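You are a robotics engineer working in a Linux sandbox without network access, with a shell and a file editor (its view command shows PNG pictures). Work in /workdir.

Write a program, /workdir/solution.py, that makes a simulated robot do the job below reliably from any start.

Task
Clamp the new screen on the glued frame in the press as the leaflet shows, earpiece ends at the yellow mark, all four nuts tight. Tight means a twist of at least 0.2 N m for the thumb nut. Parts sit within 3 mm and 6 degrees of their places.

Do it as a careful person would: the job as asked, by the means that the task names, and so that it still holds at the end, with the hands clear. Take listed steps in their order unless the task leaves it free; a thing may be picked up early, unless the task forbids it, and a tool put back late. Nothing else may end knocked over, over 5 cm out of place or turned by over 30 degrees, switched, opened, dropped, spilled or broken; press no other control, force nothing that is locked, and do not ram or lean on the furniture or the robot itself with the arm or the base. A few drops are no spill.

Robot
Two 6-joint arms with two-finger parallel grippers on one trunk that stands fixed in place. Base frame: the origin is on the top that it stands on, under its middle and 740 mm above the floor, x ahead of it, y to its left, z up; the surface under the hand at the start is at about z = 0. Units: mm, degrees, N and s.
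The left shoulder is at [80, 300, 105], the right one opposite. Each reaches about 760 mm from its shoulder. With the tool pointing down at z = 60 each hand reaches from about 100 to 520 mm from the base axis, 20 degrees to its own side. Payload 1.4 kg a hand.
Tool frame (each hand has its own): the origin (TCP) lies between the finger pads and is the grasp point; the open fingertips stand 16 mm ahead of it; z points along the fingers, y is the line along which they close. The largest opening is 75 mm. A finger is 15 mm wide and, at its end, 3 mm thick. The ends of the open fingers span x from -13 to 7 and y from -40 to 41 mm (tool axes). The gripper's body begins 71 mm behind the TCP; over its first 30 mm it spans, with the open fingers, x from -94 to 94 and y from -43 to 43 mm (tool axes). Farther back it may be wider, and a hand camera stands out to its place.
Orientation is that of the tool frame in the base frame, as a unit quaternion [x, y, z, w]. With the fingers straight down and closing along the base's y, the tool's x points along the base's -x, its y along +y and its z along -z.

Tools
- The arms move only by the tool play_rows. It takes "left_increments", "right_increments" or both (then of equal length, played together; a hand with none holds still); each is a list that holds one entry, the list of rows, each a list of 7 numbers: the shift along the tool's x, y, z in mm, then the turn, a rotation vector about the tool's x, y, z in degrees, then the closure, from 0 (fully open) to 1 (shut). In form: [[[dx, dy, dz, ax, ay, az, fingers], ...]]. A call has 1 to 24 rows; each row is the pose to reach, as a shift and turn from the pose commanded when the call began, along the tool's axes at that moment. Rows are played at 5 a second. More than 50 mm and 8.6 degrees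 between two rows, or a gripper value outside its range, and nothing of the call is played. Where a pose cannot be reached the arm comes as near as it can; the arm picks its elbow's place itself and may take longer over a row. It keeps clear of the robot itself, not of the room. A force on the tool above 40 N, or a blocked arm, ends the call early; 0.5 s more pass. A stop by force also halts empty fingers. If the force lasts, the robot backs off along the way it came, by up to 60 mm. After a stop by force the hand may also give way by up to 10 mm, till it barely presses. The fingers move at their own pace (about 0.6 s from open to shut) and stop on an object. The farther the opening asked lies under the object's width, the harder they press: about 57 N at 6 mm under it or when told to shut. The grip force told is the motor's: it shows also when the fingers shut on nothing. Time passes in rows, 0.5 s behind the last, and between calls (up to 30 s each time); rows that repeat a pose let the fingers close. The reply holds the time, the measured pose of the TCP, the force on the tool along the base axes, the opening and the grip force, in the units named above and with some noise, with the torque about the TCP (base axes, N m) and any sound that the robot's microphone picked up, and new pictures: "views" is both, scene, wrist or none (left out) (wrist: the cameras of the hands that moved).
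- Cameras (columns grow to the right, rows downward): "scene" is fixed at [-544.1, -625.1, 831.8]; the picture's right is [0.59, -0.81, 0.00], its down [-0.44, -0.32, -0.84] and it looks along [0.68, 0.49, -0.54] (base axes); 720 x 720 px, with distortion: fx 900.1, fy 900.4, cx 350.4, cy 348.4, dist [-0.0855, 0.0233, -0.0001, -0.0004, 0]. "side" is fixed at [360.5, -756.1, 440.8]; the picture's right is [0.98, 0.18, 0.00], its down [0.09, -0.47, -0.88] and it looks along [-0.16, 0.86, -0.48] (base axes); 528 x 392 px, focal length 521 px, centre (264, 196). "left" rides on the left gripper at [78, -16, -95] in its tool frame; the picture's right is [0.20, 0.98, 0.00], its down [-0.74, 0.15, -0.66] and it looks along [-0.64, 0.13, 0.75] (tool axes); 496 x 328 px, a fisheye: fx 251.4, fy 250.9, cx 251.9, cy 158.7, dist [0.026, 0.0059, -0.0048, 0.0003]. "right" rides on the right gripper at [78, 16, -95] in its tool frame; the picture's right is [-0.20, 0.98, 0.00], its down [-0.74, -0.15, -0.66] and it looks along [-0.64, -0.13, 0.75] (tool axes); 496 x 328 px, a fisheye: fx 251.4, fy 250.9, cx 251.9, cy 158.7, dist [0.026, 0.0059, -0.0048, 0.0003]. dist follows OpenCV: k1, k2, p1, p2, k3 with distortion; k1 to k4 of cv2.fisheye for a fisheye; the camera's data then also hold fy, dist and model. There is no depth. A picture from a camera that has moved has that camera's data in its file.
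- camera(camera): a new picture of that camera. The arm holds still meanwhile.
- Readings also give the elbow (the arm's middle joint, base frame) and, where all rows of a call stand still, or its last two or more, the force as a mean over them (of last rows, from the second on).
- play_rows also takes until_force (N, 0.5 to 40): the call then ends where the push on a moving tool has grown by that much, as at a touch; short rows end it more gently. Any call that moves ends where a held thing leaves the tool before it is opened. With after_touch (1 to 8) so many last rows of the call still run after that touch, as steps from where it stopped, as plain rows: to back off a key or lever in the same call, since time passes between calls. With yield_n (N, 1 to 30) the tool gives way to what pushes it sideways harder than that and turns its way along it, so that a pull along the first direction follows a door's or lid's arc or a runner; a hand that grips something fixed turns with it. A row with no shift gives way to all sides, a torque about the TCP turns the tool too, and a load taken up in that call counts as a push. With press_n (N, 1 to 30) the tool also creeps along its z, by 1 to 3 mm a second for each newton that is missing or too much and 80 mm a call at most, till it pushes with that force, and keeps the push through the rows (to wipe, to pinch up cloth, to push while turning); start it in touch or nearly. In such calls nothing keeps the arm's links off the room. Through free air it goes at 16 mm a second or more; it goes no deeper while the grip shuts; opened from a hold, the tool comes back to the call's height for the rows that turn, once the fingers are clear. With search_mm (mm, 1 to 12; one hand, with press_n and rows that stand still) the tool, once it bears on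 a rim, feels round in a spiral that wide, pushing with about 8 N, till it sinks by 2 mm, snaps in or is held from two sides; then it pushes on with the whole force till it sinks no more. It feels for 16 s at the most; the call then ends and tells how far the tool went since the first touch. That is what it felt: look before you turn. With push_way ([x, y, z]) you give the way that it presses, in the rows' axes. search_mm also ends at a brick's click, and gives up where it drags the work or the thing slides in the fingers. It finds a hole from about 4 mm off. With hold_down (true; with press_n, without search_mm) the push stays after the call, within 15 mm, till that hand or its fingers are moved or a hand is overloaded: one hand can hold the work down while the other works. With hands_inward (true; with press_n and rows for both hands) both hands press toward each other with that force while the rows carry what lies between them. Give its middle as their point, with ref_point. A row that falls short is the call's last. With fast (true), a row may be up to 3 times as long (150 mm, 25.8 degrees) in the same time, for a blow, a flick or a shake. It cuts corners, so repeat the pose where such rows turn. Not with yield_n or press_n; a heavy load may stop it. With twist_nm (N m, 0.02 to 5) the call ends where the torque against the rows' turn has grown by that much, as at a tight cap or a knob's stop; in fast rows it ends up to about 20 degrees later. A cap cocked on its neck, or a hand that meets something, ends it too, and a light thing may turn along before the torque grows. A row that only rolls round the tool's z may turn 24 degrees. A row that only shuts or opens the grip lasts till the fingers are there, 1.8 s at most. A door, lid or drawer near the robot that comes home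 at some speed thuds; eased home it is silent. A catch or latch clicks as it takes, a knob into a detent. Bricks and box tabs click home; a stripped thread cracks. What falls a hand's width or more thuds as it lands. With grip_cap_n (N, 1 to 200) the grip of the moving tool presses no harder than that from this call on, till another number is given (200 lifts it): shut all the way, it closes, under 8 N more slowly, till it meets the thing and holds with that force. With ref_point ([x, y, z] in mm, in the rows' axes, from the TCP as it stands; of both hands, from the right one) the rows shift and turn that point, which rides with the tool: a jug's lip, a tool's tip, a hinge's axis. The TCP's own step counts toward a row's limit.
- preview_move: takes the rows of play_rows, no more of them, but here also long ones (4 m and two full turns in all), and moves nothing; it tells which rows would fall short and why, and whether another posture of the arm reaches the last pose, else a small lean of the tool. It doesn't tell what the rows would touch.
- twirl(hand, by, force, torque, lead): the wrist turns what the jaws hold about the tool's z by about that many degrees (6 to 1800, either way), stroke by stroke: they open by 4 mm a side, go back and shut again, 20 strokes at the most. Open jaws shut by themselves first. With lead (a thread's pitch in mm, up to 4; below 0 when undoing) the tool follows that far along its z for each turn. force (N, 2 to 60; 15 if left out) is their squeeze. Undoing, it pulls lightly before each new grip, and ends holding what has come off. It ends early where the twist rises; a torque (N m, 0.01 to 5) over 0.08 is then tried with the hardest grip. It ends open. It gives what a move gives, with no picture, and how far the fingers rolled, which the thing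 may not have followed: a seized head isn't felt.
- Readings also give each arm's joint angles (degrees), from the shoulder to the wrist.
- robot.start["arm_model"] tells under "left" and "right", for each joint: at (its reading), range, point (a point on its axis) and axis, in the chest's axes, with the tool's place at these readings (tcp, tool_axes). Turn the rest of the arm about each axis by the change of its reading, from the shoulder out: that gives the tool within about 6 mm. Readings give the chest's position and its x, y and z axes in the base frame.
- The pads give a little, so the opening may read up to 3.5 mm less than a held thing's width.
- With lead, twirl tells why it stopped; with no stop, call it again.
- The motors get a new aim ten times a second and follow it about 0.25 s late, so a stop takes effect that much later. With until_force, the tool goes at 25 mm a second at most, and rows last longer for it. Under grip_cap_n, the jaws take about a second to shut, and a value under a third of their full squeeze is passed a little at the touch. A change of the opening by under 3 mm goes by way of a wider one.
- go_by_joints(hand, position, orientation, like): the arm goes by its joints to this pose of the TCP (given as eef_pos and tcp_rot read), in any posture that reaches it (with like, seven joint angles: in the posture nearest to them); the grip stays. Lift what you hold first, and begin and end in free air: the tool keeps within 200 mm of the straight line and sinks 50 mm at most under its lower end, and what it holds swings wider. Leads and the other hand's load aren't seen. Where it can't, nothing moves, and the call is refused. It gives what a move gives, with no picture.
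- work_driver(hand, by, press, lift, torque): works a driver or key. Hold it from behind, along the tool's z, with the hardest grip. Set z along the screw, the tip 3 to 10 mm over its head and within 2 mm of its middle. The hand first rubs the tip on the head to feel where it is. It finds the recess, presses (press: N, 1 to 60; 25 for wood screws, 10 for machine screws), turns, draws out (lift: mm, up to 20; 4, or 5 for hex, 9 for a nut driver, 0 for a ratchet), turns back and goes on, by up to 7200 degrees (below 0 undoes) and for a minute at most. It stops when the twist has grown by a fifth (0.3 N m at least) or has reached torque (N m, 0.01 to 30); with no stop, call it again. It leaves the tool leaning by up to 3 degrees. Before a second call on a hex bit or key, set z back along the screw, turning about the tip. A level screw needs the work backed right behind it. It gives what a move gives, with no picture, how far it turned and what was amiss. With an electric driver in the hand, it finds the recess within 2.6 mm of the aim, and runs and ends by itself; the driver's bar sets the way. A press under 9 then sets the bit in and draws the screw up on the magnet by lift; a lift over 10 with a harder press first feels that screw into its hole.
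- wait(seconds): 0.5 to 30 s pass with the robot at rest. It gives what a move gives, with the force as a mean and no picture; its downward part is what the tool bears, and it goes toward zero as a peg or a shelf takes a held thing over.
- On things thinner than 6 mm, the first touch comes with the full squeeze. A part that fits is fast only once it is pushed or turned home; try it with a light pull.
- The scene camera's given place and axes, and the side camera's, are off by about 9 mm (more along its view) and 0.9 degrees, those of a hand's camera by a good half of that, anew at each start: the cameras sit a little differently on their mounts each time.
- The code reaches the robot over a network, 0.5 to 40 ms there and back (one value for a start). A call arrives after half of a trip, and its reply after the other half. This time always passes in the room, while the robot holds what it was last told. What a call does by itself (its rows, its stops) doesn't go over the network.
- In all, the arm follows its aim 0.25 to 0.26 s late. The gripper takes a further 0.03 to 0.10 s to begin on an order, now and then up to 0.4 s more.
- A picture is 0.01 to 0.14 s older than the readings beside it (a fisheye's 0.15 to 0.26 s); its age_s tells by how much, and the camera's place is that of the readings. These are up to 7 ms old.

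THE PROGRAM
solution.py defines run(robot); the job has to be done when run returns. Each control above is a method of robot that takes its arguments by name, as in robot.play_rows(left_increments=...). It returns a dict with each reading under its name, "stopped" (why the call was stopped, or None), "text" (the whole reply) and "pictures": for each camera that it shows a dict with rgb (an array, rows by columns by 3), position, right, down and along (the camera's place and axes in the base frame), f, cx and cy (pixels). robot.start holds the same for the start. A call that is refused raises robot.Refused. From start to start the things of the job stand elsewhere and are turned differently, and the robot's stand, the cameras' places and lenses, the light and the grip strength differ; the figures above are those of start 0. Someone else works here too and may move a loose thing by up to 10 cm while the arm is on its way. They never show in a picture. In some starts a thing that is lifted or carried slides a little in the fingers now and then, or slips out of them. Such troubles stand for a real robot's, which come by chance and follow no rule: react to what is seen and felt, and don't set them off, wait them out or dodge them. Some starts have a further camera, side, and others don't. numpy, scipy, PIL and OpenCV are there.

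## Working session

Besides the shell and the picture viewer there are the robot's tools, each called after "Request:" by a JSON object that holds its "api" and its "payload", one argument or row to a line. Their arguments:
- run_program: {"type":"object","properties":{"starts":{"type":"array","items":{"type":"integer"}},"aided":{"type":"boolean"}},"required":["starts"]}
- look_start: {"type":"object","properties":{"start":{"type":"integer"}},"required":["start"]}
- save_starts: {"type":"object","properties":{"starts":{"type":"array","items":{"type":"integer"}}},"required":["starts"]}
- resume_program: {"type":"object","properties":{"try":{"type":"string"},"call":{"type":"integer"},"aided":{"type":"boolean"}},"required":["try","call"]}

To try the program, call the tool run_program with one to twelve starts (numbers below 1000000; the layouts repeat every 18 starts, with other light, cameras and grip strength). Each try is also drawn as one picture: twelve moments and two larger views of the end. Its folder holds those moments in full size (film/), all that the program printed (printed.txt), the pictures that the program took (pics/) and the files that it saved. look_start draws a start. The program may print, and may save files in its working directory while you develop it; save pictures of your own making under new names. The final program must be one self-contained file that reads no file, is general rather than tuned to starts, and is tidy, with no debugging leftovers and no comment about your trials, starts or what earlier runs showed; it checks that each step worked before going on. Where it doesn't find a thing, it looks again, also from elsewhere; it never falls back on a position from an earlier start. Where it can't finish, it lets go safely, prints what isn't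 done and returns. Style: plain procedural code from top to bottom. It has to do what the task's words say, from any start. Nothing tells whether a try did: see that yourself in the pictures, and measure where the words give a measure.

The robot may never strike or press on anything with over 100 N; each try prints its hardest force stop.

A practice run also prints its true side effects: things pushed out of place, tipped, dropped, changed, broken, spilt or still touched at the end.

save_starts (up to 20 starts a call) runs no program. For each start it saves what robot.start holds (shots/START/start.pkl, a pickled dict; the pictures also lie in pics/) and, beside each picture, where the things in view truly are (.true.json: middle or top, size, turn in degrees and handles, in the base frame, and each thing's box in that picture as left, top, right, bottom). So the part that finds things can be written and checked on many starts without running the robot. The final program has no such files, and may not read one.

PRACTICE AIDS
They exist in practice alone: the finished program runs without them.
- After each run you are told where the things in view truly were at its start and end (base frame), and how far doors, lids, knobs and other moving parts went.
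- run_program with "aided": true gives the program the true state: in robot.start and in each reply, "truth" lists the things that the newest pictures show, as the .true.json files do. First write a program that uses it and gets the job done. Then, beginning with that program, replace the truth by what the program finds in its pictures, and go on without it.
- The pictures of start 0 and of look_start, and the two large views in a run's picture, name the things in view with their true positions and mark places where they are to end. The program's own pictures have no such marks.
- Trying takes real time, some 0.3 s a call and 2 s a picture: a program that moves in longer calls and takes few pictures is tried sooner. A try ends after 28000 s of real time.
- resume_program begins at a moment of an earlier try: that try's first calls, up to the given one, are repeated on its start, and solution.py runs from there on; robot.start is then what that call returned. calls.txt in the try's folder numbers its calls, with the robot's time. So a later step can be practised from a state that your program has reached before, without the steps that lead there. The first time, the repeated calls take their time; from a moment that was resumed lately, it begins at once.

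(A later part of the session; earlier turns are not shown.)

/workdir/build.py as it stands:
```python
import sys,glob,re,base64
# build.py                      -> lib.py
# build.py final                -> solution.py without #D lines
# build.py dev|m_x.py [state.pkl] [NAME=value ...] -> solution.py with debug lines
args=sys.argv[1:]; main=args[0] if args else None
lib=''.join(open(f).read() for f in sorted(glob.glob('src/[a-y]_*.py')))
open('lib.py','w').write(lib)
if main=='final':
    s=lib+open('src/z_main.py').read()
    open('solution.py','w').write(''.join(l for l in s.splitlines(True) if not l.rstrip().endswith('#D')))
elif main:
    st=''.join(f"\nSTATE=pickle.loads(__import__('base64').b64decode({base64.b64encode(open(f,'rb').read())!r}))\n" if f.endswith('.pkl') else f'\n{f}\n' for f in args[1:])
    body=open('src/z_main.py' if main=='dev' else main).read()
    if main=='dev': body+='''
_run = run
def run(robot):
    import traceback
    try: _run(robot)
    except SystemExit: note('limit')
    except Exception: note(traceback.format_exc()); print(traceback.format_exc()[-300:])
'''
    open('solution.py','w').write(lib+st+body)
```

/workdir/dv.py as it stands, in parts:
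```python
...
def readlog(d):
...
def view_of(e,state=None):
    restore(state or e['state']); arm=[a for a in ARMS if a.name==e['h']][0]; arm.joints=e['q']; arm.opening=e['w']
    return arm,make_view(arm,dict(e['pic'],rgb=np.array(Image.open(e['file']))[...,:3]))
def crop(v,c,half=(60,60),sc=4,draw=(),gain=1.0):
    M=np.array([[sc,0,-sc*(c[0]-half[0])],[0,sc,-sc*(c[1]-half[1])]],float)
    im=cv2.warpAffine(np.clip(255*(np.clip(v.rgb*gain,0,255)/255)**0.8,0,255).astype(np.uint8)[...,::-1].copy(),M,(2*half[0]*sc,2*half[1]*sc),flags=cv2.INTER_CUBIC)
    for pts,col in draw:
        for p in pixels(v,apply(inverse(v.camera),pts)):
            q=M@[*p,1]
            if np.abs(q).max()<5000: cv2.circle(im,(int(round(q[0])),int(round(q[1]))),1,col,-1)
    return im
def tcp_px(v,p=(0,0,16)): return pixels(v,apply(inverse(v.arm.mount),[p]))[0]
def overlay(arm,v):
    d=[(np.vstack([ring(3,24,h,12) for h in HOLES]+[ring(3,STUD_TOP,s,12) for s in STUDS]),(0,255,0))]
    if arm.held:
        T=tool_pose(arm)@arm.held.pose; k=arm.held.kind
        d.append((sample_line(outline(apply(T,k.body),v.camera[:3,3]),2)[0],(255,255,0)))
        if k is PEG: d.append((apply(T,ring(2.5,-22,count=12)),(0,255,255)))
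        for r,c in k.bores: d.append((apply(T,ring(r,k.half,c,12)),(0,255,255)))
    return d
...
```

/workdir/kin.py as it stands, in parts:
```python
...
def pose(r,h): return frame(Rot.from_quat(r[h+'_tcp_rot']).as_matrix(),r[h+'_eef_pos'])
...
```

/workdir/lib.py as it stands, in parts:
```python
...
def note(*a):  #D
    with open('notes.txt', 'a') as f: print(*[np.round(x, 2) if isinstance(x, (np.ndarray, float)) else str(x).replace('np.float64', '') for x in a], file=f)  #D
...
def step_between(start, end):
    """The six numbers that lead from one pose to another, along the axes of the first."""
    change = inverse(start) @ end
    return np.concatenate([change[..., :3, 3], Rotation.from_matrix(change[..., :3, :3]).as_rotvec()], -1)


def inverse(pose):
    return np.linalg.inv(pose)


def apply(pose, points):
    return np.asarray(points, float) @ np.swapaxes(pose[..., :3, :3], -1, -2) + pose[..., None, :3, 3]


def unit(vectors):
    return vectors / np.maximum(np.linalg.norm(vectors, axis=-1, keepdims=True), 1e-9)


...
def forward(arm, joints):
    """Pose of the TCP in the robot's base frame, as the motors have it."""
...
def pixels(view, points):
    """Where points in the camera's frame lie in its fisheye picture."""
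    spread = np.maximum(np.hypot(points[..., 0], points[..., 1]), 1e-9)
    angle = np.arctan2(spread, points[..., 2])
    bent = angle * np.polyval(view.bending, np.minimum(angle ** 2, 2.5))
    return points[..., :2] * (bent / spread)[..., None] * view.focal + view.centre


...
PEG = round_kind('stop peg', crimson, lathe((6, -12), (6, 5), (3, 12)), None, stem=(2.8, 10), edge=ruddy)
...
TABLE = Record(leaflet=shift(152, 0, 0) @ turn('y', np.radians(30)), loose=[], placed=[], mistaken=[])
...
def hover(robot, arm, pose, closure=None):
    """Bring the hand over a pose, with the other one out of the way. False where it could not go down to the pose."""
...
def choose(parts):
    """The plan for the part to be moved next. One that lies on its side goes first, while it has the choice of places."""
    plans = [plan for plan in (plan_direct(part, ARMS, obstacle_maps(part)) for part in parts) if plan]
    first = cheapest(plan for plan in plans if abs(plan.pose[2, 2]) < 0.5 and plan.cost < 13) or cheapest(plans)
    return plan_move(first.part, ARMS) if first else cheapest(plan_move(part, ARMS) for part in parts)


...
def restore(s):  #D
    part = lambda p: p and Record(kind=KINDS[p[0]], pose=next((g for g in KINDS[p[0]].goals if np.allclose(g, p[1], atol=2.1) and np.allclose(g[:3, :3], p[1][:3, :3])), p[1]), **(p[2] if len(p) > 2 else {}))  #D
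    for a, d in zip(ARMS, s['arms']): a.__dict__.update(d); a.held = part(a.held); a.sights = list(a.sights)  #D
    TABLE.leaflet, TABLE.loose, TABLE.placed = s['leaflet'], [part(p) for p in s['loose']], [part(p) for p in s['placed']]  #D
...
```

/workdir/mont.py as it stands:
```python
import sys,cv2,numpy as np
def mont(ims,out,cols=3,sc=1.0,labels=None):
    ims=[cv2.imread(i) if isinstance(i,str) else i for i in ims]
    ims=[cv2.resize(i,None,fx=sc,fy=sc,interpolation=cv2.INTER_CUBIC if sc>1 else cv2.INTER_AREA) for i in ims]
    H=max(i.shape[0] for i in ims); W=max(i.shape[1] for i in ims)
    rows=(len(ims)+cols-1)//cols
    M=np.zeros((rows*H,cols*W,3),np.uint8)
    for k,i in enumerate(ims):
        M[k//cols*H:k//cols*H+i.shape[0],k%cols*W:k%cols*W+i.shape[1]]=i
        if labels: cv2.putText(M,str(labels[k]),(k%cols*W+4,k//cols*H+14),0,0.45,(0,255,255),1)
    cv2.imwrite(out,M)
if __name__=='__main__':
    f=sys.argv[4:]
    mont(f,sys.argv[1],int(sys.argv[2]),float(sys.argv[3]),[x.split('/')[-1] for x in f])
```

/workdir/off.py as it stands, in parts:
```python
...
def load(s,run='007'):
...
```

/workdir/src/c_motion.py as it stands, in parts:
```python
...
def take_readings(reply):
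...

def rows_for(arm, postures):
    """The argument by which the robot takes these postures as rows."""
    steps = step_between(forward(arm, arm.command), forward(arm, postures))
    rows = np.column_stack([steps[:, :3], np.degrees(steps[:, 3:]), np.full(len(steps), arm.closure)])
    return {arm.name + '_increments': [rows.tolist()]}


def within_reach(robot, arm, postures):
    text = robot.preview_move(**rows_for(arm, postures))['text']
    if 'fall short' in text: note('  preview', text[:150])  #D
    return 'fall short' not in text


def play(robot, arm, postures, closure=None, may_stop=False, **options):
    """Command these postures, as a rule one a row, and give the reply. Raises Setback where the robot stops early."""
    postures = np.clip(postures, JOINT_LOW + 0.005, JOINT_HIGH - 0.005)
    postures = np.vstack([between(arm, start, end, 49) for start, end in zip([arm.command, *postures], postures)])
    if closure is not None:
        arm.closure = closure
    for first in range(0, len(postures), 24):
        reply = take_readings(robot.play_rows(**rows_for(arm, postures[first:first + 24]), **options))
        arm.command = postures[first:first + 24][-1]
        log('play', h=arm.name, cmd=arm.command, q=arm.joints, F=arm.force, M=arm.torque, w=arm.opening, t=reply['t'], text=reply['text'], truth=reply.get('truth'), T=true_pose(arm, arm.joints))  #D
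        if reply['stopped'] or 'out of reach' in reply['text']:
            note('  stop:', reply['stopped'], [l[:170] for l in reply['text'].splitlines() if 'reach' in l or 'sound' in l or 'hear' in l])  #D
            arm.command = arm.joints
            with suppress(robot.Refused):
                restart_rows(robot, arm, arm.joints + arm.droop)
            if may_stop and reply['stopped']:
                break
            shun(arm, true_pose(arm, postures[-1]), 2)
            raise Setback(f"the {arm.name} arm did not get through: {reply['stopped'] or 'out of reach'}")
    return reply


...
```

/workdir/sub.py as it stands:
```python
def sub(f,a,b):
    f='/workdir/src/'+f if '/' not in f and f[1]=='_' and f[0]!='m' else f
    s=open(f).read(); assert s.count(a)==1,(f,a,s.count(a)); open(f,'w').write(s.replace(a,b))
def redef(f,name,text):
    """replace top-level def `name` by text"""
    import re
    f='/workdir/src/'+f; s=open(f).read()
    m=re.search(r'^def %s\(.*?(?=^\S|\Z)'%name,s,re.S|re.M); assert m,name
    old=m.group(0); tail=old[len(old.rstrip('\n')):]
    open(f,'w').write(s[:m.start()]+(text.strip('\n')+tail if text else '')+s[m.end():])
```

```bash
cd /workdir; cat > summ.py <<'E'
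import sys,re
# compact one-line-per-attempt summary of notes.txt; -v keeps more
V='-v' in sys.argv
for d in [a for a in sys.argv[1:] if a[0]!='-']:
    print('##',d); line=''; pokes=0
    for l in list(open(f'runs/{d}/notes.txt'))+['== end 0 t 0']:
        l=re.sub(r'\s+',' ',l.strip()).replace('[ ','[').replace(' ]',']'); l=re.sub(r'(\.\d)\d+',r'\1',l); l=re.sub(r'\.(?=[ \]])','',l)
        if pokes and not l.startswith(('poke','held','bearings')): line+=f' p{pokes}'; pokes=0
        if l.startswith('=='):
            if line and line!=last: print(line)
            last=''; line='c'+l.split()[2]+' t'+l.split()[4].split('.')[0]
        elif l.startswith('poke'): pokes+=1
        elif l.startswith('held'): line+=' SLID'*('SLID' in l)
        elif l.startswith(('travel','bearings','settle','screw')): pass
        elif l.startswith('close fit'): line+=' cf'+(l[10:].replace('(','').replace(')','') if V or 'None' in l else '')
        elif l.startswith('grip'): w=l.split(); line+=f' g{w[1]} tilt{w[-3].split(".")[0]}'
        elif l.startswith('goal'): line+=' >'+l[5:].replace(' ',',')
        elif l.startswith('pushed'): line+=' h'+l.split()[1]
        elif l.startswith('sits'): w=l.split(); line+=' s'+(l[5:] if V else w[-3]+'/'+w[-1])
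        elif l.startswith('stop:'): line+=' STOP '+l[6:].replace('; the commanded pose is now the measured one','')[:130]
        else: line+=' | '+l[:110].replace('True','D').replace('False','R')
E
python3 summ.py 015_start{1,6,8,9,11,13,16} | cut -c1-330; python3 summ.py 015_start17 | head -14 | cut -c1-500; grep "==" runs/015_start16/notes.txt | tail -1
```

```text
## 015_start1
c54 t94 | stop peg left [-134.0 -84.4 30] 1.0 D 0.6 cf g10.4 tilt7 >[0,68.5,36],0.0 p1 h-0.2 s0.9/0.9
c77 t141 | stop peg left [-216.7 -145.7 22] 1.0 D 1.0 cf g10.6 tilt7 >[0,-68.5,36],0.4 p6 h-0.4 s0.9/1.0
c106 t193 | stop peg right [-52.8 -447.3 22] 1.0 D 1.7 cf g10.5 tilt7 >[-35.5,-52,36],1.1 p2 h-0.3 s0.9/1.0
c132 t239 | stop peg right [13.4 -451.9 22] 1.0 D 2.2 cf g10.3 tilt21 >[35.5,-52,36],1.4 p1 h-0.7 s0.9/1.0
c155 t279 | stop peg left [-179.7 -319.2 22] 1.0 D 2.9 cf g10.4 tilt28 >[-35.5,52,36],2.2 p5 h-1.3 s0.9/0.3
c185 t339 | stop peg left [-18.0 -369.0 30] 1.0 D 6.6 cf g10.7 tilt51 >[35.5,52,36],0.9 p1 h0.1 s0.8/1.0
c209 t380 | bed pad left [92.8 205.5 18] 1.0 D 2.0 cf g56.9 tilt14 >[0,0,27],0.9 | preview left hand would fall short: row 13, 14, 15 (row 13: joint 4 at its end (1 is at the shoulder); short b | preview left hand would fall short: row 13, 14, 15 (row 13: joint 4 at its end (1 is at the shoulder); short b | preview left hand wou
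c262 t419 | bed pad left [-241.2 3.9 3] 1.0 D 4.9 cf g56.6 tilt28 >[0,0,27],0.9 p1 h0.5 s0.8/1.0
c283 t450 | limit
## 015_start6
c54 t93 | stop peg left [-182.8 42.8 22] 1.0 D 0.5 cf g10.3 tilt7 >[0,68.5,36],0.0 STOP stopped in row 11 (left hand): the held thing left the tool ['heard: thud'] | SETBACK the left arm did not get through: stopped in row 11 (left hand): the held thing left the tool; the com
c66 t119 s0.1/0.0 s0.1/0.0 s0.1/0.0 s0.1/0.0 s0.1/0.0 s0.2/0.0
c114 t203 | stop peg left [-127.3 -106.0 30] 1.0 D 0.5 cf g10.3 tilt7 >[0,68.5,36],0.0 p1 h-0.4 s0.9/0.9
c136 t248 | stop peg right [-94.2 -440.8 22] 1.0 D 1.1 cf g10.4 tilt14 >[0,-68.5,36],0.5 p1 h-0.4 s0.9/0.9
c161 t290 | stop peg right [-56.4 -453.6 22] 1.0 D 1.7 cf g10.5 tilt7 >[-35.5,-52,36],1.2 p2 h-0.3 s0.9/0.9
c184 t331 | stop peg right [-14.9 -290.9 30] 1.0 D 2.2 cf g10.6 tilt21 >[35.5,-52,36],1.4 p14 h-0.1 s0.9/0.9
c225 t411 | stop peg right [15.7 -461.2 22] 1.0 D 4.5 cf g10.6 tilt28 >[-35.5,52,36],3.3 p1 h-0.8 s0.9/1.0
c248 t451 | limit
## 015_start8
c54 t95 | stop peg left [-184.9 6.4 22] 1.0 D 0.5 cf g10.9 tilt7 >[0,68.5,36],0.0 p1 h-0.0 s0.9/0.9
c75 t137 | stop peg left [-93.4 92.1 30] 1.0 D 0.8 cf g10.5 tilt0 >[-35.5,-52,36],0.1 p1 h-0.2 s0.9/1.0
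c97 t171 | stop peg left [-144.2 13.8 22] 1.0 D 0.9 cf g10.6 tilt7 >[0,-68.5,36],0.3 p1 h-0.4 s0.9/1.0
c118 t202 | stop peg left [93.8 -73.6 30] 1.0 D 2.0 cf g10.5 tilt21 >[35.5,52,36],0.9 p2 h-0.0 s0.9/1.0
c142 t241 | stop peg right [-164.5 -406.7 22] 1.0 D 2.3 cf | SETBACK the stop peg is not where it was
c147 t252 s0.1/0.0 s0.1/0.0
c195 t339 | stop peg left [-11.6 -177.3 30] 1.0 D 2.4 cf g10.4 tilt10 >[-35.5,52,36],0.7 p2 h-0.0 s0.9/1.0
c219 t389 | SETBACK no stop peg is to be seen
c219 t389 s0.1/0.0
c267 t475 | limit
## 015_start9
c54 t94 | stop peg left [-156.0 -50.8 5.6] 0.0 D 4.3 cf
c58 t110 | stop peg left [-199.7 56.0 22] 1.0 D 0.5 cf g10.7 tilt7 >[0,68.5,36],0.0 p1 h0.4 s0.9/1.0
c79 t145 | stop peg right [-200.8 -313.4 22] 1.0 D 1.1 cf g10.5 tilt14 >[0,-68.5,36],0.5 p3 h-0.1 s0.9/0.9
c104 t190 | stop peg right [-180.9 -394.3 22] 1.0 D 1.7 cf g10.8 tilt7 >[-35.5,-52,36],1.2 p1 h-0.6 s0.9/0.9
c127 t233 | stop peg left [109.9 -32.4 30] 1.0 D 2.2 | preview right hand would fall short: row 18 (row 18: joint 4 at its end (1 is at the shoulder); short by 9.0 m | preview right hand would fall short: row 18 (row 18: joint 4 at its end (1 is at the shoulder); short by 10.0  | preview right hand would fall short: row 18 (row 
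c168 t292 | stop peg right [217.5 -246.3 22] 1.0 D 4.6 cf g10.5 tilt48 >[35.5,-52,36],1.4 p6 h-0.2 s0.8/0.9
c203 t358 | stop peg right [-149.4 -52.6 6.9] 0.0 R 18.6 cf g10.3 tilt40 | set down 5.1 [-100 0 14] 0.0 cf
c225 t404 | stop peg right [-94.9 1.0 14.5] 0.0 R 17.0 cf g10.5 tilt35 | set down 5.6 [-100 0 14] 0.0 cf
c245 t441 | limit
## 015_start11
c54 t93 | stop peg right [-97.3 -314.4 30] 1.0 D 0.8 cf g10.8 tilt7 >[0,-68.5,36],0.2 p1 h-0.2 s0.9/0.9
c75 t134 | stop peg right [-97.4 -225.8 30] 1.0 D 1.4 cf g10.6 tilt7 >[-35.5,-52,36],0.8 p1 h0.5 s0.9/0.9
c97 t170 | stop peg right [-25.8 -355.0 30] 1.0 D 1.5 cf g10.5 tilt21 >[0,68.5,36],0.7 p1 h-1.0 s0.8/0.9
c119 t208 | stop peg right [-6.7 -461.7 22] 1.0 D 1.7 cf g10.4 tilt14 >[35.5,-52,36],1.1 p1 h-0.7 s0.9/0.9
c141 t246 | stop peg right [-198.7 -370.7 22] 1.0 D 3.4 cf g10.4 tilt14 >[-35.5,52,36],2.7 p1 h-0.8 s1.0/0.0 | SETBACK the stop peg does not sit in its place
c164 t290 s0.1/0.0 s0.9/0.9
c213 t378 | stop peg right [113.7 -180.1 30] 1.0 D 5.2 cf g10.4 tilt44 >[35.5,52,36],2.9 p1 h-0.1 s0.7/0.9
c234 t420 | limit
## 015_start13
c54 t93 | stop peg left [-269.2 -144.7 22] 1.0 D 0.5 cf g10.9 tilt7 SLID >[0,68.5,36],0.0 p1 h-0.4 s0.9/0.9
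c76 t142 | stop peg left [-200.4 -58.0 22] 1.0 D 0.8 cf g10.4 tilt0 >[-35.5,-52,36],0.1 p4 h-0.5 s0.9/0.9
c100 t183 | stop peg left [-184.6 -146.8 22] 1.0 D 0.9 cf g10.6 tilt7 >[0,-68.5,36],0.3 p2 h-1.0 s0.9/1.0
c123 t219 | stop peg left [-79.0 -167.9 30] 1.0 D 1.5 cf g10.5 tilt7 >[35.5,52,36],0.8 p1 h0.0 s0.8/1.0
c146 t255 | stop peg left [32.2 -124.5 30] 1.0 D 2.2 cf | SETBACK the stop peg is not where it was
c149 t259 s0.1/0.0 s0.0/0.0
c198 t348 | stop peg left [124.4 21.5 30] 1.0 D 2.0 cf g10.7 tilt0 >[-35.5,52,36],0.7 p1 h-0.2 s0.9/1.0
c220 t390 | SETBACK no stop peg is to be seen
c220 t390 s0.1/0.0
c268 t475 | limit
## 015_start16
c54 t95 | stop peg right [6.0 -384.0 30] 1.0 D 0.6 cf g10.6 tilt7 >[0,-68.5,36],0.0 p9 h3.7 h3.3 s0.9/1.0
c87 t164 | stop peg right [-42.9 -159.9 30] 1.0 D 1.1 cf g10.7 tilt0 >[0,68.5,36],0.5 p1 h0.0 s0.8/0.9
c109 t200 | stop peg right [-185.2 -275.2 22] 1.0 D 1.2 | preview right hand would fall short: row 12 (row 12: joint 6 at its end (1 is at the shoulder); short by 10.0  | preview right hand would fall short: row 12 (row 12: joint 6 at its end (1 is at the shoulder); short by 10.0  | preview right hand would fall short: row 12 (r
c119 t200 | stop peg right [-185.2 -275.2 22] 1.0 D 1.3 | preview right hand would fall short: row 12 (row 12: joint 6 at its end (1 is at the shoulder); short by 12.0  | preview right hand would fall short: row 12 (row 12: joint 6 at its end (1 is at the shoulder); short by 11.0  | preview right hand would fall short: row 12 (r
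c129 t200 | stop peg right [-185.2 -275.2 22] 1.0 D 1.3 cf g10.8 tilt0 >[-35.5,-52,36],0.7 p1 h-0.4 s0.9/1.0
c151 t241 | stop peg right [52.7 -455.3 22] 1.0 D 1.8 cf g10.7 tilt7 >[35.5,-52,36],0.9 p1 h-0.9 s0.9/1.0
c173 t281 | stop peg right [105.9 -109.1 30] 1.0 D 2.0 cf g10.6 tilt0 >[-35.5,52,36],1.0 p1 h-0.3 s0.9/1.0
c197 t324 | stop peg right [160.8 -289.0 22] 1.0 D 2.9 cf g10.5 tilt28 >[35.5,52,36],1.5 p1 h0.1 s0.9/0.9
c220 t365 | bed pad left [90.9 204.3 18] 1.0 D 2.4 cf g56.7 tilt21 >[0,0,27],1.3 p1 h0.0 s0.8/1.0
c246 t411 | glued frame left [2.0 204.4 18.5] 1.0 D 2.1 cf g56.9 tilt21 >[0,0,33.5],1.3 p2 h0.5 s0.8/0.9
c268 t446 | limit
## 015_start17
c54 t95 | stop peg right [-11.8 -436.1 22] 1.0 D 0.5 cf g10.9 tilt7 >[0,-68.5,36],0.0 p3 h-0.8 s0.9/1.0
c78 t144 | stop peg left [-197.7 40.1 22] 1.0 D 0.7 cf g10.7 tilt7 >[0,68.5,36],0.1 p6 h0.1 s0.9/0.8
c110 t209 | stop peg right [94.9 -124.7 30] 1.0 D 1.3 cf g10.5 tilt7 >[-35.5,-52,36],0.7 p1 h0.1 s0.9/1.0
c135 t253 | stop peg right [122.3 -198.8 30] 1.0 D 1.4 cf g10.0 tilt7 >[35.5,-52,36],0.7 p3 h-0.7 s0.9/1.0
c158 t292 | stop peg right [-183.0 -332.4 22] 1.0 D 2.0 cf g10.5 tilt0 >[-35.5,52,36],0.8 p3 h-0.6 s0.9/1.0
c183 t338 | stop peg right [-205.5 -272.2 22] 1.0 D 7.2 | preview right hand would fall short: row 16, 17, 18 (row 16: the arm would meet the robot's body; short by 25. | preview right hand would fall short: row 16, 17, 18 (row 16: the arm would meet the robot's body; short by 17. | preview right hand would fall short: row 17, 18, 19 (row 17: the arm would meet the robot's body; short by 21. | preview right hand would fall short: row 16, 17, 18 (row 16: the arm would meet the robot's body; short
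c187 t338 | stop peg right [-205.5 -272.2 22] 1.0 D 9.7 | preview right hand would fall short: row 16, 17, 18 (row 16: the arm would meet the robot's body; short by 34. | preview right hand would fall short: row 16, 17, 18 (row 16: the arm would meet the robot's body; short by 23. | preview right hand would fall short: row 17, 18, 19 (row 17: the arm would meet the robot's body; short by 34. | preview right hand would fall short: row 16, 17, 18 (row 16: the arm would meet the robot's body; short
c191 t338 | stop peg right [-205.5 -272.2 22] 1.0 D 10.6 | preview right hand would fall short: row 16, 17, 18 (row 16: the arm would meet the robot's body; short by 23. | preview right hand would fall short: row 16, 17, 18 (row 16: the arm would meet the robot's body; short by 18. | preview right hand would fall short: row 16, 17, 18 (row 16: the arm would meet the robot's body; short by 14. | preview right hand would fall short: row 18, 19, 20 (row 18: the arm would meet the robot's body; shor
c197 t338 | stop peg right [-205.5 -272.2 22] 1.0 D 13.9 | preview right hand would fall short: row 16, 17, 18 (row 16: the arm would meet the robot's body; short by 25. | preview right hand would fall short: row 16, 17, 18 (row 16: the arm would meet the robot's body; short by 21. | preview right hand would fall short: row 17, 18, 19 (row 17: the arm would meet the robot's body; short by 20. | preview right hand would fall short: row 18, 19, 20 (row 18: the arm would meet the robot's body; shor
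c203 t338 | stop peg right [-205.5 -272.2 22] 1.0 D 14.3 | preview right hand would fall short: row 15, 16, 17 (row 15: the arm would meet the robot's body; short by 40. | preview right hand would fall short: row 16 (row 16: the arm would meet the robot's body; short by 22.0 mm and | preview right hand would fall short: row 16 (row 16: the arm would meet the robot's body; short by 16.0 mm and | preview right hand would fall short: row 17 (row 17: the arm would meet the robot's body; short by 32.
c209 t338 | stop peg right [-205.5 -272.2 22] 1.0 D 17.0 | preview right hand would fall short: row 16, 17, 18 (row 16: the arm would meet the robot's body; short by 49. | preview right hand would fall short: row 16, 17, 18 (row 16: the arm would meet the robot's body; short by 36. | preview right hand would fall short: row 17, 18, 19 (row 17: the arm would meet the robot's body; short by 49. | preview right hand would fall short: row 16, 17, 18 (row 16: the arm would meet the robot's body; shor
c213 t338 | stop peg right [-205.5 -272.2 22] 1.0 D 18.1 | preview right hand would fall short: row 17, 18, 19 (row 17: the arm would meet the robot's body; short by 23. | preview right hand would fall short: row 16, 17, 18 (row 16: the arm would meet the robot's body; short by 22. | preview right hand would fall short: row 15, 16, 17 (row 15: the arm would meet the robot's body; short by 20. | preview right hand would fall short: row 16, 17, 18 (row 16: the arm would meet the robot's body; shor
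c219 t338 | stop peg right [-205.5 -272.2 22] 1.0 R 18.6 | preview right hand would fall short: row 16, 17, 18 (row 16: the arm would meet the robot's body; short by 18. | preview right hand would fall short: row 16, 17, 18 (row 16: the arm would meet the robot's body; short by 14. | preview right hand would fall short: row 16, 17, 18 (row 16: the arm would meet the robot's body; short by 12. | preview right hand would fall short: row 18, 19, 20 (row 18: the arm would meet the robot's body; shor
== call 268 t 446.3 00:12:57 cpu 29Traceback (most recent call last):
  File "/workdir/summ.py", line 10, in <module>
    if line and line!=last: print(line)
                            ~~~~~^^^^^^
BrokenPipeError: [Errno 32] Broken pipe
```

```bash
cd /workdir && grep -h preview runs/015_start{1,9,16}/notes.txt | cut -c1-170 | awk 'NR%5==1'; cat > t53.py <<'E'
from dv import *
import sys
class R:
    Refused=KeyError
    def preview_move(s,**k): return {'text':'fall short'}
def wr(robot,arm,postures):
    print(np.degrees(arm.command).round(),len(postures)); print(np.degrees(postures[-7:]).round(1)); raise SystemExit
lib.within_reach=wr
restore(pickle.load(open('runs/015_start16/state_109.pkl','rb')))
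pl=choose([p for p in TABLE.loose if p.kind is PEG]); lib.park=lambda *a:0; lib.hover(R(),pl.arm,pl.pose@pl.grasp)
E
python3 t53.py; python3 -c "
import pickle,numpy as np
s=pickle.load(open('/workdir/shots/0/start.pkl','rb')); m=s['arm_model']['right']
print({k:v for k,v in m.items()})" 2>&1 | cut -c1-1200
```

```text
  preview left hand would fall short: row 13, 14, 15 (row 13: joint 4 at its end (1 is at the shoulder); short by 25.0 mm and 192.0 degrees; another posture of 
  preview left hand would fall short: row 13 (row 13: joint 4 at its end (1 is at the shoulder); short by 11.0 mm and 240.0 degrees; another posture of the arm 
  preview left hand would fall short: row 14 (row 14: joint 4 at its end (1 is at the shoulder); short by 8.0 mm and 257.0 degrees; another posture of the arm r
  preview left hand would fall short: row 13 (row 13: joint 6 at its end (1 is at the shoulder); short by 16.0 mm and 200.0 degrees; another posture of the arm 
  preview left hand would fall short: row 13 (row 13: joint 4 at its end (1 is at the shoulder); short by 11.0 mm and 266.0 degrees; another posture of the arm 
  preview left hand would fall short: row 13, 14, 15 (row 13: joint 6 at its end (1 is at the shoulder); short by 28.0 mm and 185.0 degrees; another posture of 
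  preview left hand would fall short: row 13 (row 13: joint 4 at its end (1 is at the shoulder); short by 5.0 mm and 247.0 degrees; another posture of the arm r
  preview right hand would fall short: row 18 (row 18: joint 4 at its end (1 is at the shoulder); short by 10.0 mm and 316.0 degrees; another posture of the arm
  preview right hand would fall short: row 13 (row 13: joint 4 at its end (1 is at the shoulder); short by 17.0 mm and 271.0 degrees; another posture of the arm
  preview right hand would fall short: row 12 (row 12: joint 4 at its end (1 is at the shoulder); short by 12.0 mm and 266.0 degrees; another posture of the arm
  preview right hand would fall short: row 12 (row 12: joint 4, 6 at its end (1 is at the shoulder); short by 14.0 mm and 208.0 degrees; another posture of the 
  preview right hand would fall short: row 12 (row 12: joint 6 at its end (1 is at the shoulder); short by 12.0 mm and 190.0 degrees; another posture of the arm
  preview right hand would fall short: row 12 (row 12: joint 4 at its end (1 is at the shoulder); short by 17.0 mm and 209.0 degrees; another posture of the arm
[ 50.  41.  56.  81.   2. -97.] 17
[[ -7.1 -17.5 124.7  67.2   5.   21.2]
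 [-10.9 -21.3 129.2  66.3   5.2  29.1]
 [-13.6 -24.1 132.4  65.7   5.4  34.7]
 [-15.7 -26.2 134.9  65.2   5.5  39. ]
 [-15.7 -26.2 134.9  65.2   5.5  39. ]
 [-15.7 -25.4 140.2  59.1   5.5  39.1]
 [-15.6 -24.1 144.2  53.8   5.5  39.1]]
{'at': [0.5, 25.41, 0.0, 73.75, 81.85, 89.62, 0.49], 'range': [[-148.0, 173.0], [-88.0, 118.0], [0.0, 0.0], [2.0, 175.0], [-88.0, 88.0], [2.0, 178.0], [-118.0, 118.0]], 'point': [[60.0, -300.0, -40.9], [80.0, -299.8, 0.0], [80.0, -299.8, 0.0], [193.3, -298.8, 238.5], [444.7, -296.6, 258.7], [482.9, -296.3, 184.0], [442.8, -296.4, 149.4]], 'axis': [[0.0, 0.0, 1.0], [-0.0087, 1.0, 0.0], [0.0, 0.0, 0.0], [-0.0087, 1.0, 0.0], [-0.0087, 1.0, 0.0], [-0.9998, -0.0087, 0.0176], [-0.0177, 0.0065, -0.9998]], 'slides': [False, False, False, False, False, False, False], 'tcp': [396.5, -295.6, 19.2], 'tool_axes': [[-0.9998, -0.0001, 0.0177], [0.0, 1.0, 0.0065], [-0.0177, 0.0065, -0.9998]]}
```

```bash
cd /workdir && python3 - <<'E'
from sub import *
redef('c_motion.py','rows_for','''
def rows_for(arm, postures):
    steps = step_between(forward(arm, arm.command), forward(arm, postures))
    return np.column_stack([steps[:, :3], np.degrees(steps[:, 3:]), np.full(len(steps), arm.closure)])
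''')
redef('c_motion.py','within_reach','''
def within_reach(robot, arm, postures):
    """Whether the robot finds that the arm can go through these postures."""
    rows = rows_for(arm, postures)
    for earlier, turning in zip(rows[:, 3:6], rows[1:, 3:6]):   # a preview wants a turn to count on beyond 180 degrees
        if np.linalg.norm(turning - earlier) > 180:
            turning -= 360 * unit(turning)
    text = robot.preview_move(**{arm.name + '_increments': [rows.tolist()]})['text']
    if 'fall short' in text: note('  preview', text[11:150].replace('would fall short', '').replace('(1 is at the shoulder)', ''))  #D
    return 'fall short' not in text
''')
sub('c_motion.py',"""        reply = take_readings(robot.play_rows(**rows_for(arm, postures[first:first + 24]), **options))
""","""        rows = rows_for(arm, postures[first:first + 24])
        reply = take_readings(robot.play_rows(**{arm.name + '_increments': [rows.tolist()]}, **options))
""")
E
python3 build.py; grep -A3 "c142\|call 142" runs/015_start8/notes.txt | head -0; grep -B4 SETBACK runs/015_start{8,13,11}/notes.txt | grep "close fit\|sits\|bearings" | cut -c1-200; grep "close fit" runs/015_start9/notes.txt; cat > t54.py <<'E'
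from dv import *
ims=[];lab=[]
def add(d,call,p,half=(40,40),sc=4):
    L,P=readlog(d); e=[e for e in P if e['call']>=call][0]; arm,v=view_of(e)
    ims.append(crop(v,pixels(v,apply(inverse(v.camera),[p]))[0],half,sc,[(np.array([p],float),(0,255,0))])); lab.append(f"{d} c{e['call']}")
    print(d,e['call'],[(t['centre'],t['tilt'],t['yaw']) for t in e['truth'] if t['name']=='stop peg'])
add('015_start8',143,(-164,-407,22)); add('015_start13',147,(32,-124,30)); add('015_start11',162,(-35.5,52,36)); add('015_start9',55,(-156,-51,6)); add('015_start9',204,(-150,-52,6)); add('015_start9',226,(-95,0,14))
mont(ims,'v/a.png',3,1,lab)
E
python3 t54.py
```

```text
runs/015_start8/notes.txt-  bearings 81 127 [ 3.   -0.86 -1.54] [-0.03 -0.1   0.1 ]
runs/015_start8/notes.txt-  close fit [ 0.5  -2.43  0.  ] ((0.91), (0.28), (1.0))
runs/015_start8/notes.txt-  bearings 134 152 [ 0.65 -0.45  0.3 ] [0.08 0.01 0.04]
runs/015_start8/notes.txt-  sits [ 0.07  0.64 -0.23] [-1.68 -0.13  0.31] 0.91 78 1.0
runs/015_start13/notes.txt-  bearings 118 121 [ 0.68  1.74 -1.3 ] [-0.13  0.18 -0.22]
runs/015_start13/notes.txt-  close fit [  0.04 -15.86  -3.58] ((0.28), (0.0), (0.01))
runs/015_start13/notes.txt-  bearings 113 135 [0.38 0.02 0.52] [ 0.07 -0.09 -0.07]
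runs/015_start13/notes.txt-  sits [-0.31  0.25 -0.56] [-1.32 -0.14  0.04] 0.91 80 1.0
runs/015_start11/notes.txt-  bearings 143 162 [ 0.2   0.72 -0.22] [ 0.03 -0.08  0.  ]
runs/015_start11/notes.txt-  sits [-0.48  0.55 -0.01] [-0.07 -0.08 -0.01] 1.0 14 0.0
  close fit [ 6.62 -1.85  1.27] ((0.75), (1.0), (0.04))
  close fit [-0.23  0.08  0.  ] ((0.9), (0.97), (1.0))
  close fit [-1.5  -1.56  0.  ] ((0.93), (0.99), (1.0))
  close fit [-0.12 -4.02  0.  ] ((0.88), (0.77), (1.0))
  close fit [0.08 0.01 0.  ] ((0.79), (1.0), (1.0))
  close fit [-0.47  3.52  0.55] ((0.76), (0.78), (1.0))
  close fit [ -7.07 -10.99  -0.51] ((0.61), (0.58), (-0.03))
  close fit [5.03 1.08 0.55] ((0.79), (0.81), (0.02))
  close fit [ 0.87 -0.48 -0.12] ((0.77), (0.83), (0.02))
  close fit [-1.2   1.38  0.39] ((0.71), (0.73), (0.01))
015_start8 145 [([355.0, 48.0, 31.0], 0, -170.0), ([483.0, 27.0, 25.0], 0, -146.0), ([390.0, 31.0, 31.0], 0, -18.0), ([390.0, 168.0, 31.0], 0, 0.0), ([378.0, -78.0, 25.0], 0, 1.0), ([227.0, -309.0, 17.0], 0, 165.0)]
015_start13 150 [([390.0, 168.0, 31.0], 0, -111.0), ([355.0, 48.0, 31.0], 0, 153.0), ([514.0, 122.0, 25.0], 0, 138.0), ([452.0, -45.0, 14.0], 90, 117.0), ([311.0, -68.0, 25.0], 0, 61.0), ([390.0, 32.0, 31.0], 0, 116.0)]
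015_start11 163 [([355.0, -52.0, 31.0], 0, 60.0), ([425.0, -52.0, 50.0], 0, -50.0), ([192.0, -371.0, 17.0], 0, -50.0), ([503.0, -180.0, 25.0], 0, -25.0), ([390.0, -69.0, 31.0], 0, 46.0), ([390.0, 69.0, 31.0], 0, -143.0)]
015_start9 55 [([239.0, 47.0, 8.0], 98, 55.0), ([499.0, 68.0, 25.0], 0, 162.0), ([191.0, 156.0, 17.0], 0, 15.0), ([605.0, -146.0, 17.0], 0, 86.0), ([189.0, -214.0, 17.0], 0, 20.0), ([210.0, -297.0, 17.0], 0, 132.0)]
015_start9 208 [([233.0, 37.0, 6.0], 90, 62.0), ([425.0, 152.0, 31.0], 0, 150.0), ([390.0, 168.0, 31.0], 0, 27.0), ([605.0, -146.0, 17.0], 0, 86.0), ([390.0, 32.0, 31.0], 0, 137.0), ([354.0, 48.0, 31.0], 0, -49.0)]
015_start9 232 [([233.0, 37.0, 6.0], 90, 62.0), ([425.0, 152.0, 31.0], 0, 150.0), ([390.0, 168.0, 31.0], 0, 27.0), ([421.0, 45.0, 46.0], 1, 71.0), ([390.0, 32.0, 31.0], 0, 137.0), ([354.0, 48.0, 31.0], 0, -49.0)]
```

View /workdir/v/a.png

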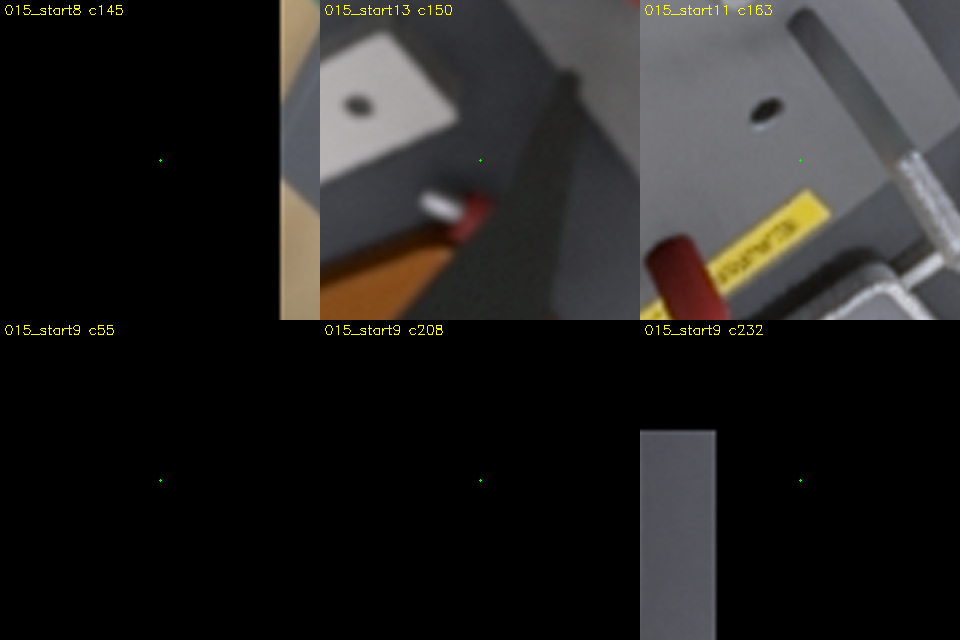

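```bash
cd /workdir && cat >> dv.py <<'E'
_c={}
def getlog(d):
    if d not in _c: _c[d]=readlog(d)
    return _c[d]
def pic_after(d,t,n=0):
    return [e for e in getlog(d)[1] if e['t']>t][n]
def origin(d):
    tr=getlog(d)[0][0]['truth']; pad=[t for t in tr if t['name']=='bed pad'][0]['centre']; return np.array([pad[0]-90,pad[1]-205,0])
def truth(d,e,name):
    return [((np.array(t['centre'])-origin(d)).round().astype(int).tolist(),t['tilt'],int(t['yaw'])) for t in e['truth'] or [] if name in t['name']]
class Sheet:
    def __init__(s): s.ims=[]; s.lab=[]
    def add(s,d,t,p=None,n=0,half=(40,40),sc=4,name=None,over=False):
        e=pic_after(d,t,n); arm,v=view_of(e)
        c=tcp_px(v) if p is None else pixels(v,apply(inverse(v.camera),[p]))[0]
        s.ims.append(crop(v,c,half,sc,overlay(arm,v) if over else [(np.array([p],float),(0,255,0))] if p is not None else [])); s.lab.append(f"{d} t{e['t']:.0f}")
        if name: print(d,e['t'],truth(d,e,name))
        return arm,v
    def save(s,cols=3,out='v/a.png'): mont(s.ims,out,cols,1,s.lab)
E
sed -i "s/f\"{i} c{P\[i\]\['call'\]}\"/f\"{i} t{P[i]['t']:.0f}\"/" dv.py
cat > t54.py <<'E'
from dv import *
S=Sheet()
S.add('015_start8',241,(-164,-407,22),name='peg'); S.add('015_start13',255,(62,-145,14),name='peg'); S.add('015_start11',285,(-35.5,52,36)); S.add('015_start9',95,(-156,-51,6),name='peg'); S.add('015_start9',359,(-150,-52,6),name='peg'); S.add('015_start9',405,(-95,0,14),name='peg')
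S.save()
for d,t in (('015_start13',0),('015_start9',0)):
    last=None
    for e in getlog(d)[1]:
        x=[q for q in truth(d,e,'peg') if np.linalg.norm(np.array(q[0][:2])-((30,-126) if '13' in d else (-151,-53)))<45]
        if x and x!=last: print(d,e['t'],x); last=x
E
python3 t54.py
```

```text
015_start8 241.8 [([-35, -52, 31], 0, -170), ([36, 52, 31], 0, -145), ([0, -69, 31], 0, -18), ([0, 68, 31], 0, 0), ([-12, -178, 25], 0, 1), ([-163, -409, 17], 0, 165)]
015_start13 255.9 [([0, 68, 31], 0, -111), ([-35, -52, 31], 0, 153), ([124, 22, 25], 0, 138), ([62, -145, 14], 90, 117), ([36, 52, 31], 0, 60), ([0, -68, 31], 0, 116)]
015_start9 110.7 [([-151, -53, 8], 98, 55), ([109, -32, 25], 0, 162), ([-199, 56, 17], 0, 15), ([215, -246, 17], 0, 86), ([-201, -314, 17], 0, 20), ([-180, -397, 17], 0, 132)]
015_start9 368.5 [([-157, -63, 6], 90, 62), ([35, 52, 31], 0, 150), ([0, 68, 31], 0, 27), ([36, -52, 31], 0, 71), ([0, -68, 31], 0, 137), ([-36, -52, 31], 0, -49)]
015_start9 409.1 [([-100, 0, 14], 90, -90), ([35, 52, 31], 0, 150), ([0, 68, 31], 0, 27), ([36, -52, 31], 0, 71), ([0, -68, 31], 0, 137), ([-36, -52, 31], 0, -49)]
015_start13 4.0 [([30, -126, 26], 2, 97)]
015_start13 142.6 [([31, -125, 26], 3, 97)]
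015_start13 183.2 [([62, -145, 14], 90, 117)]
015_start9 4.1 [([-151, -53, 8], 98, 55)]
015_start9 145.7 [([-151, -53, 7], 97, 56)]
015_start9 190.3 [([-157, -63, 6], 90, 62)]
015_start9 381.7 [([-157, -62, 50], 90, 62)]
```

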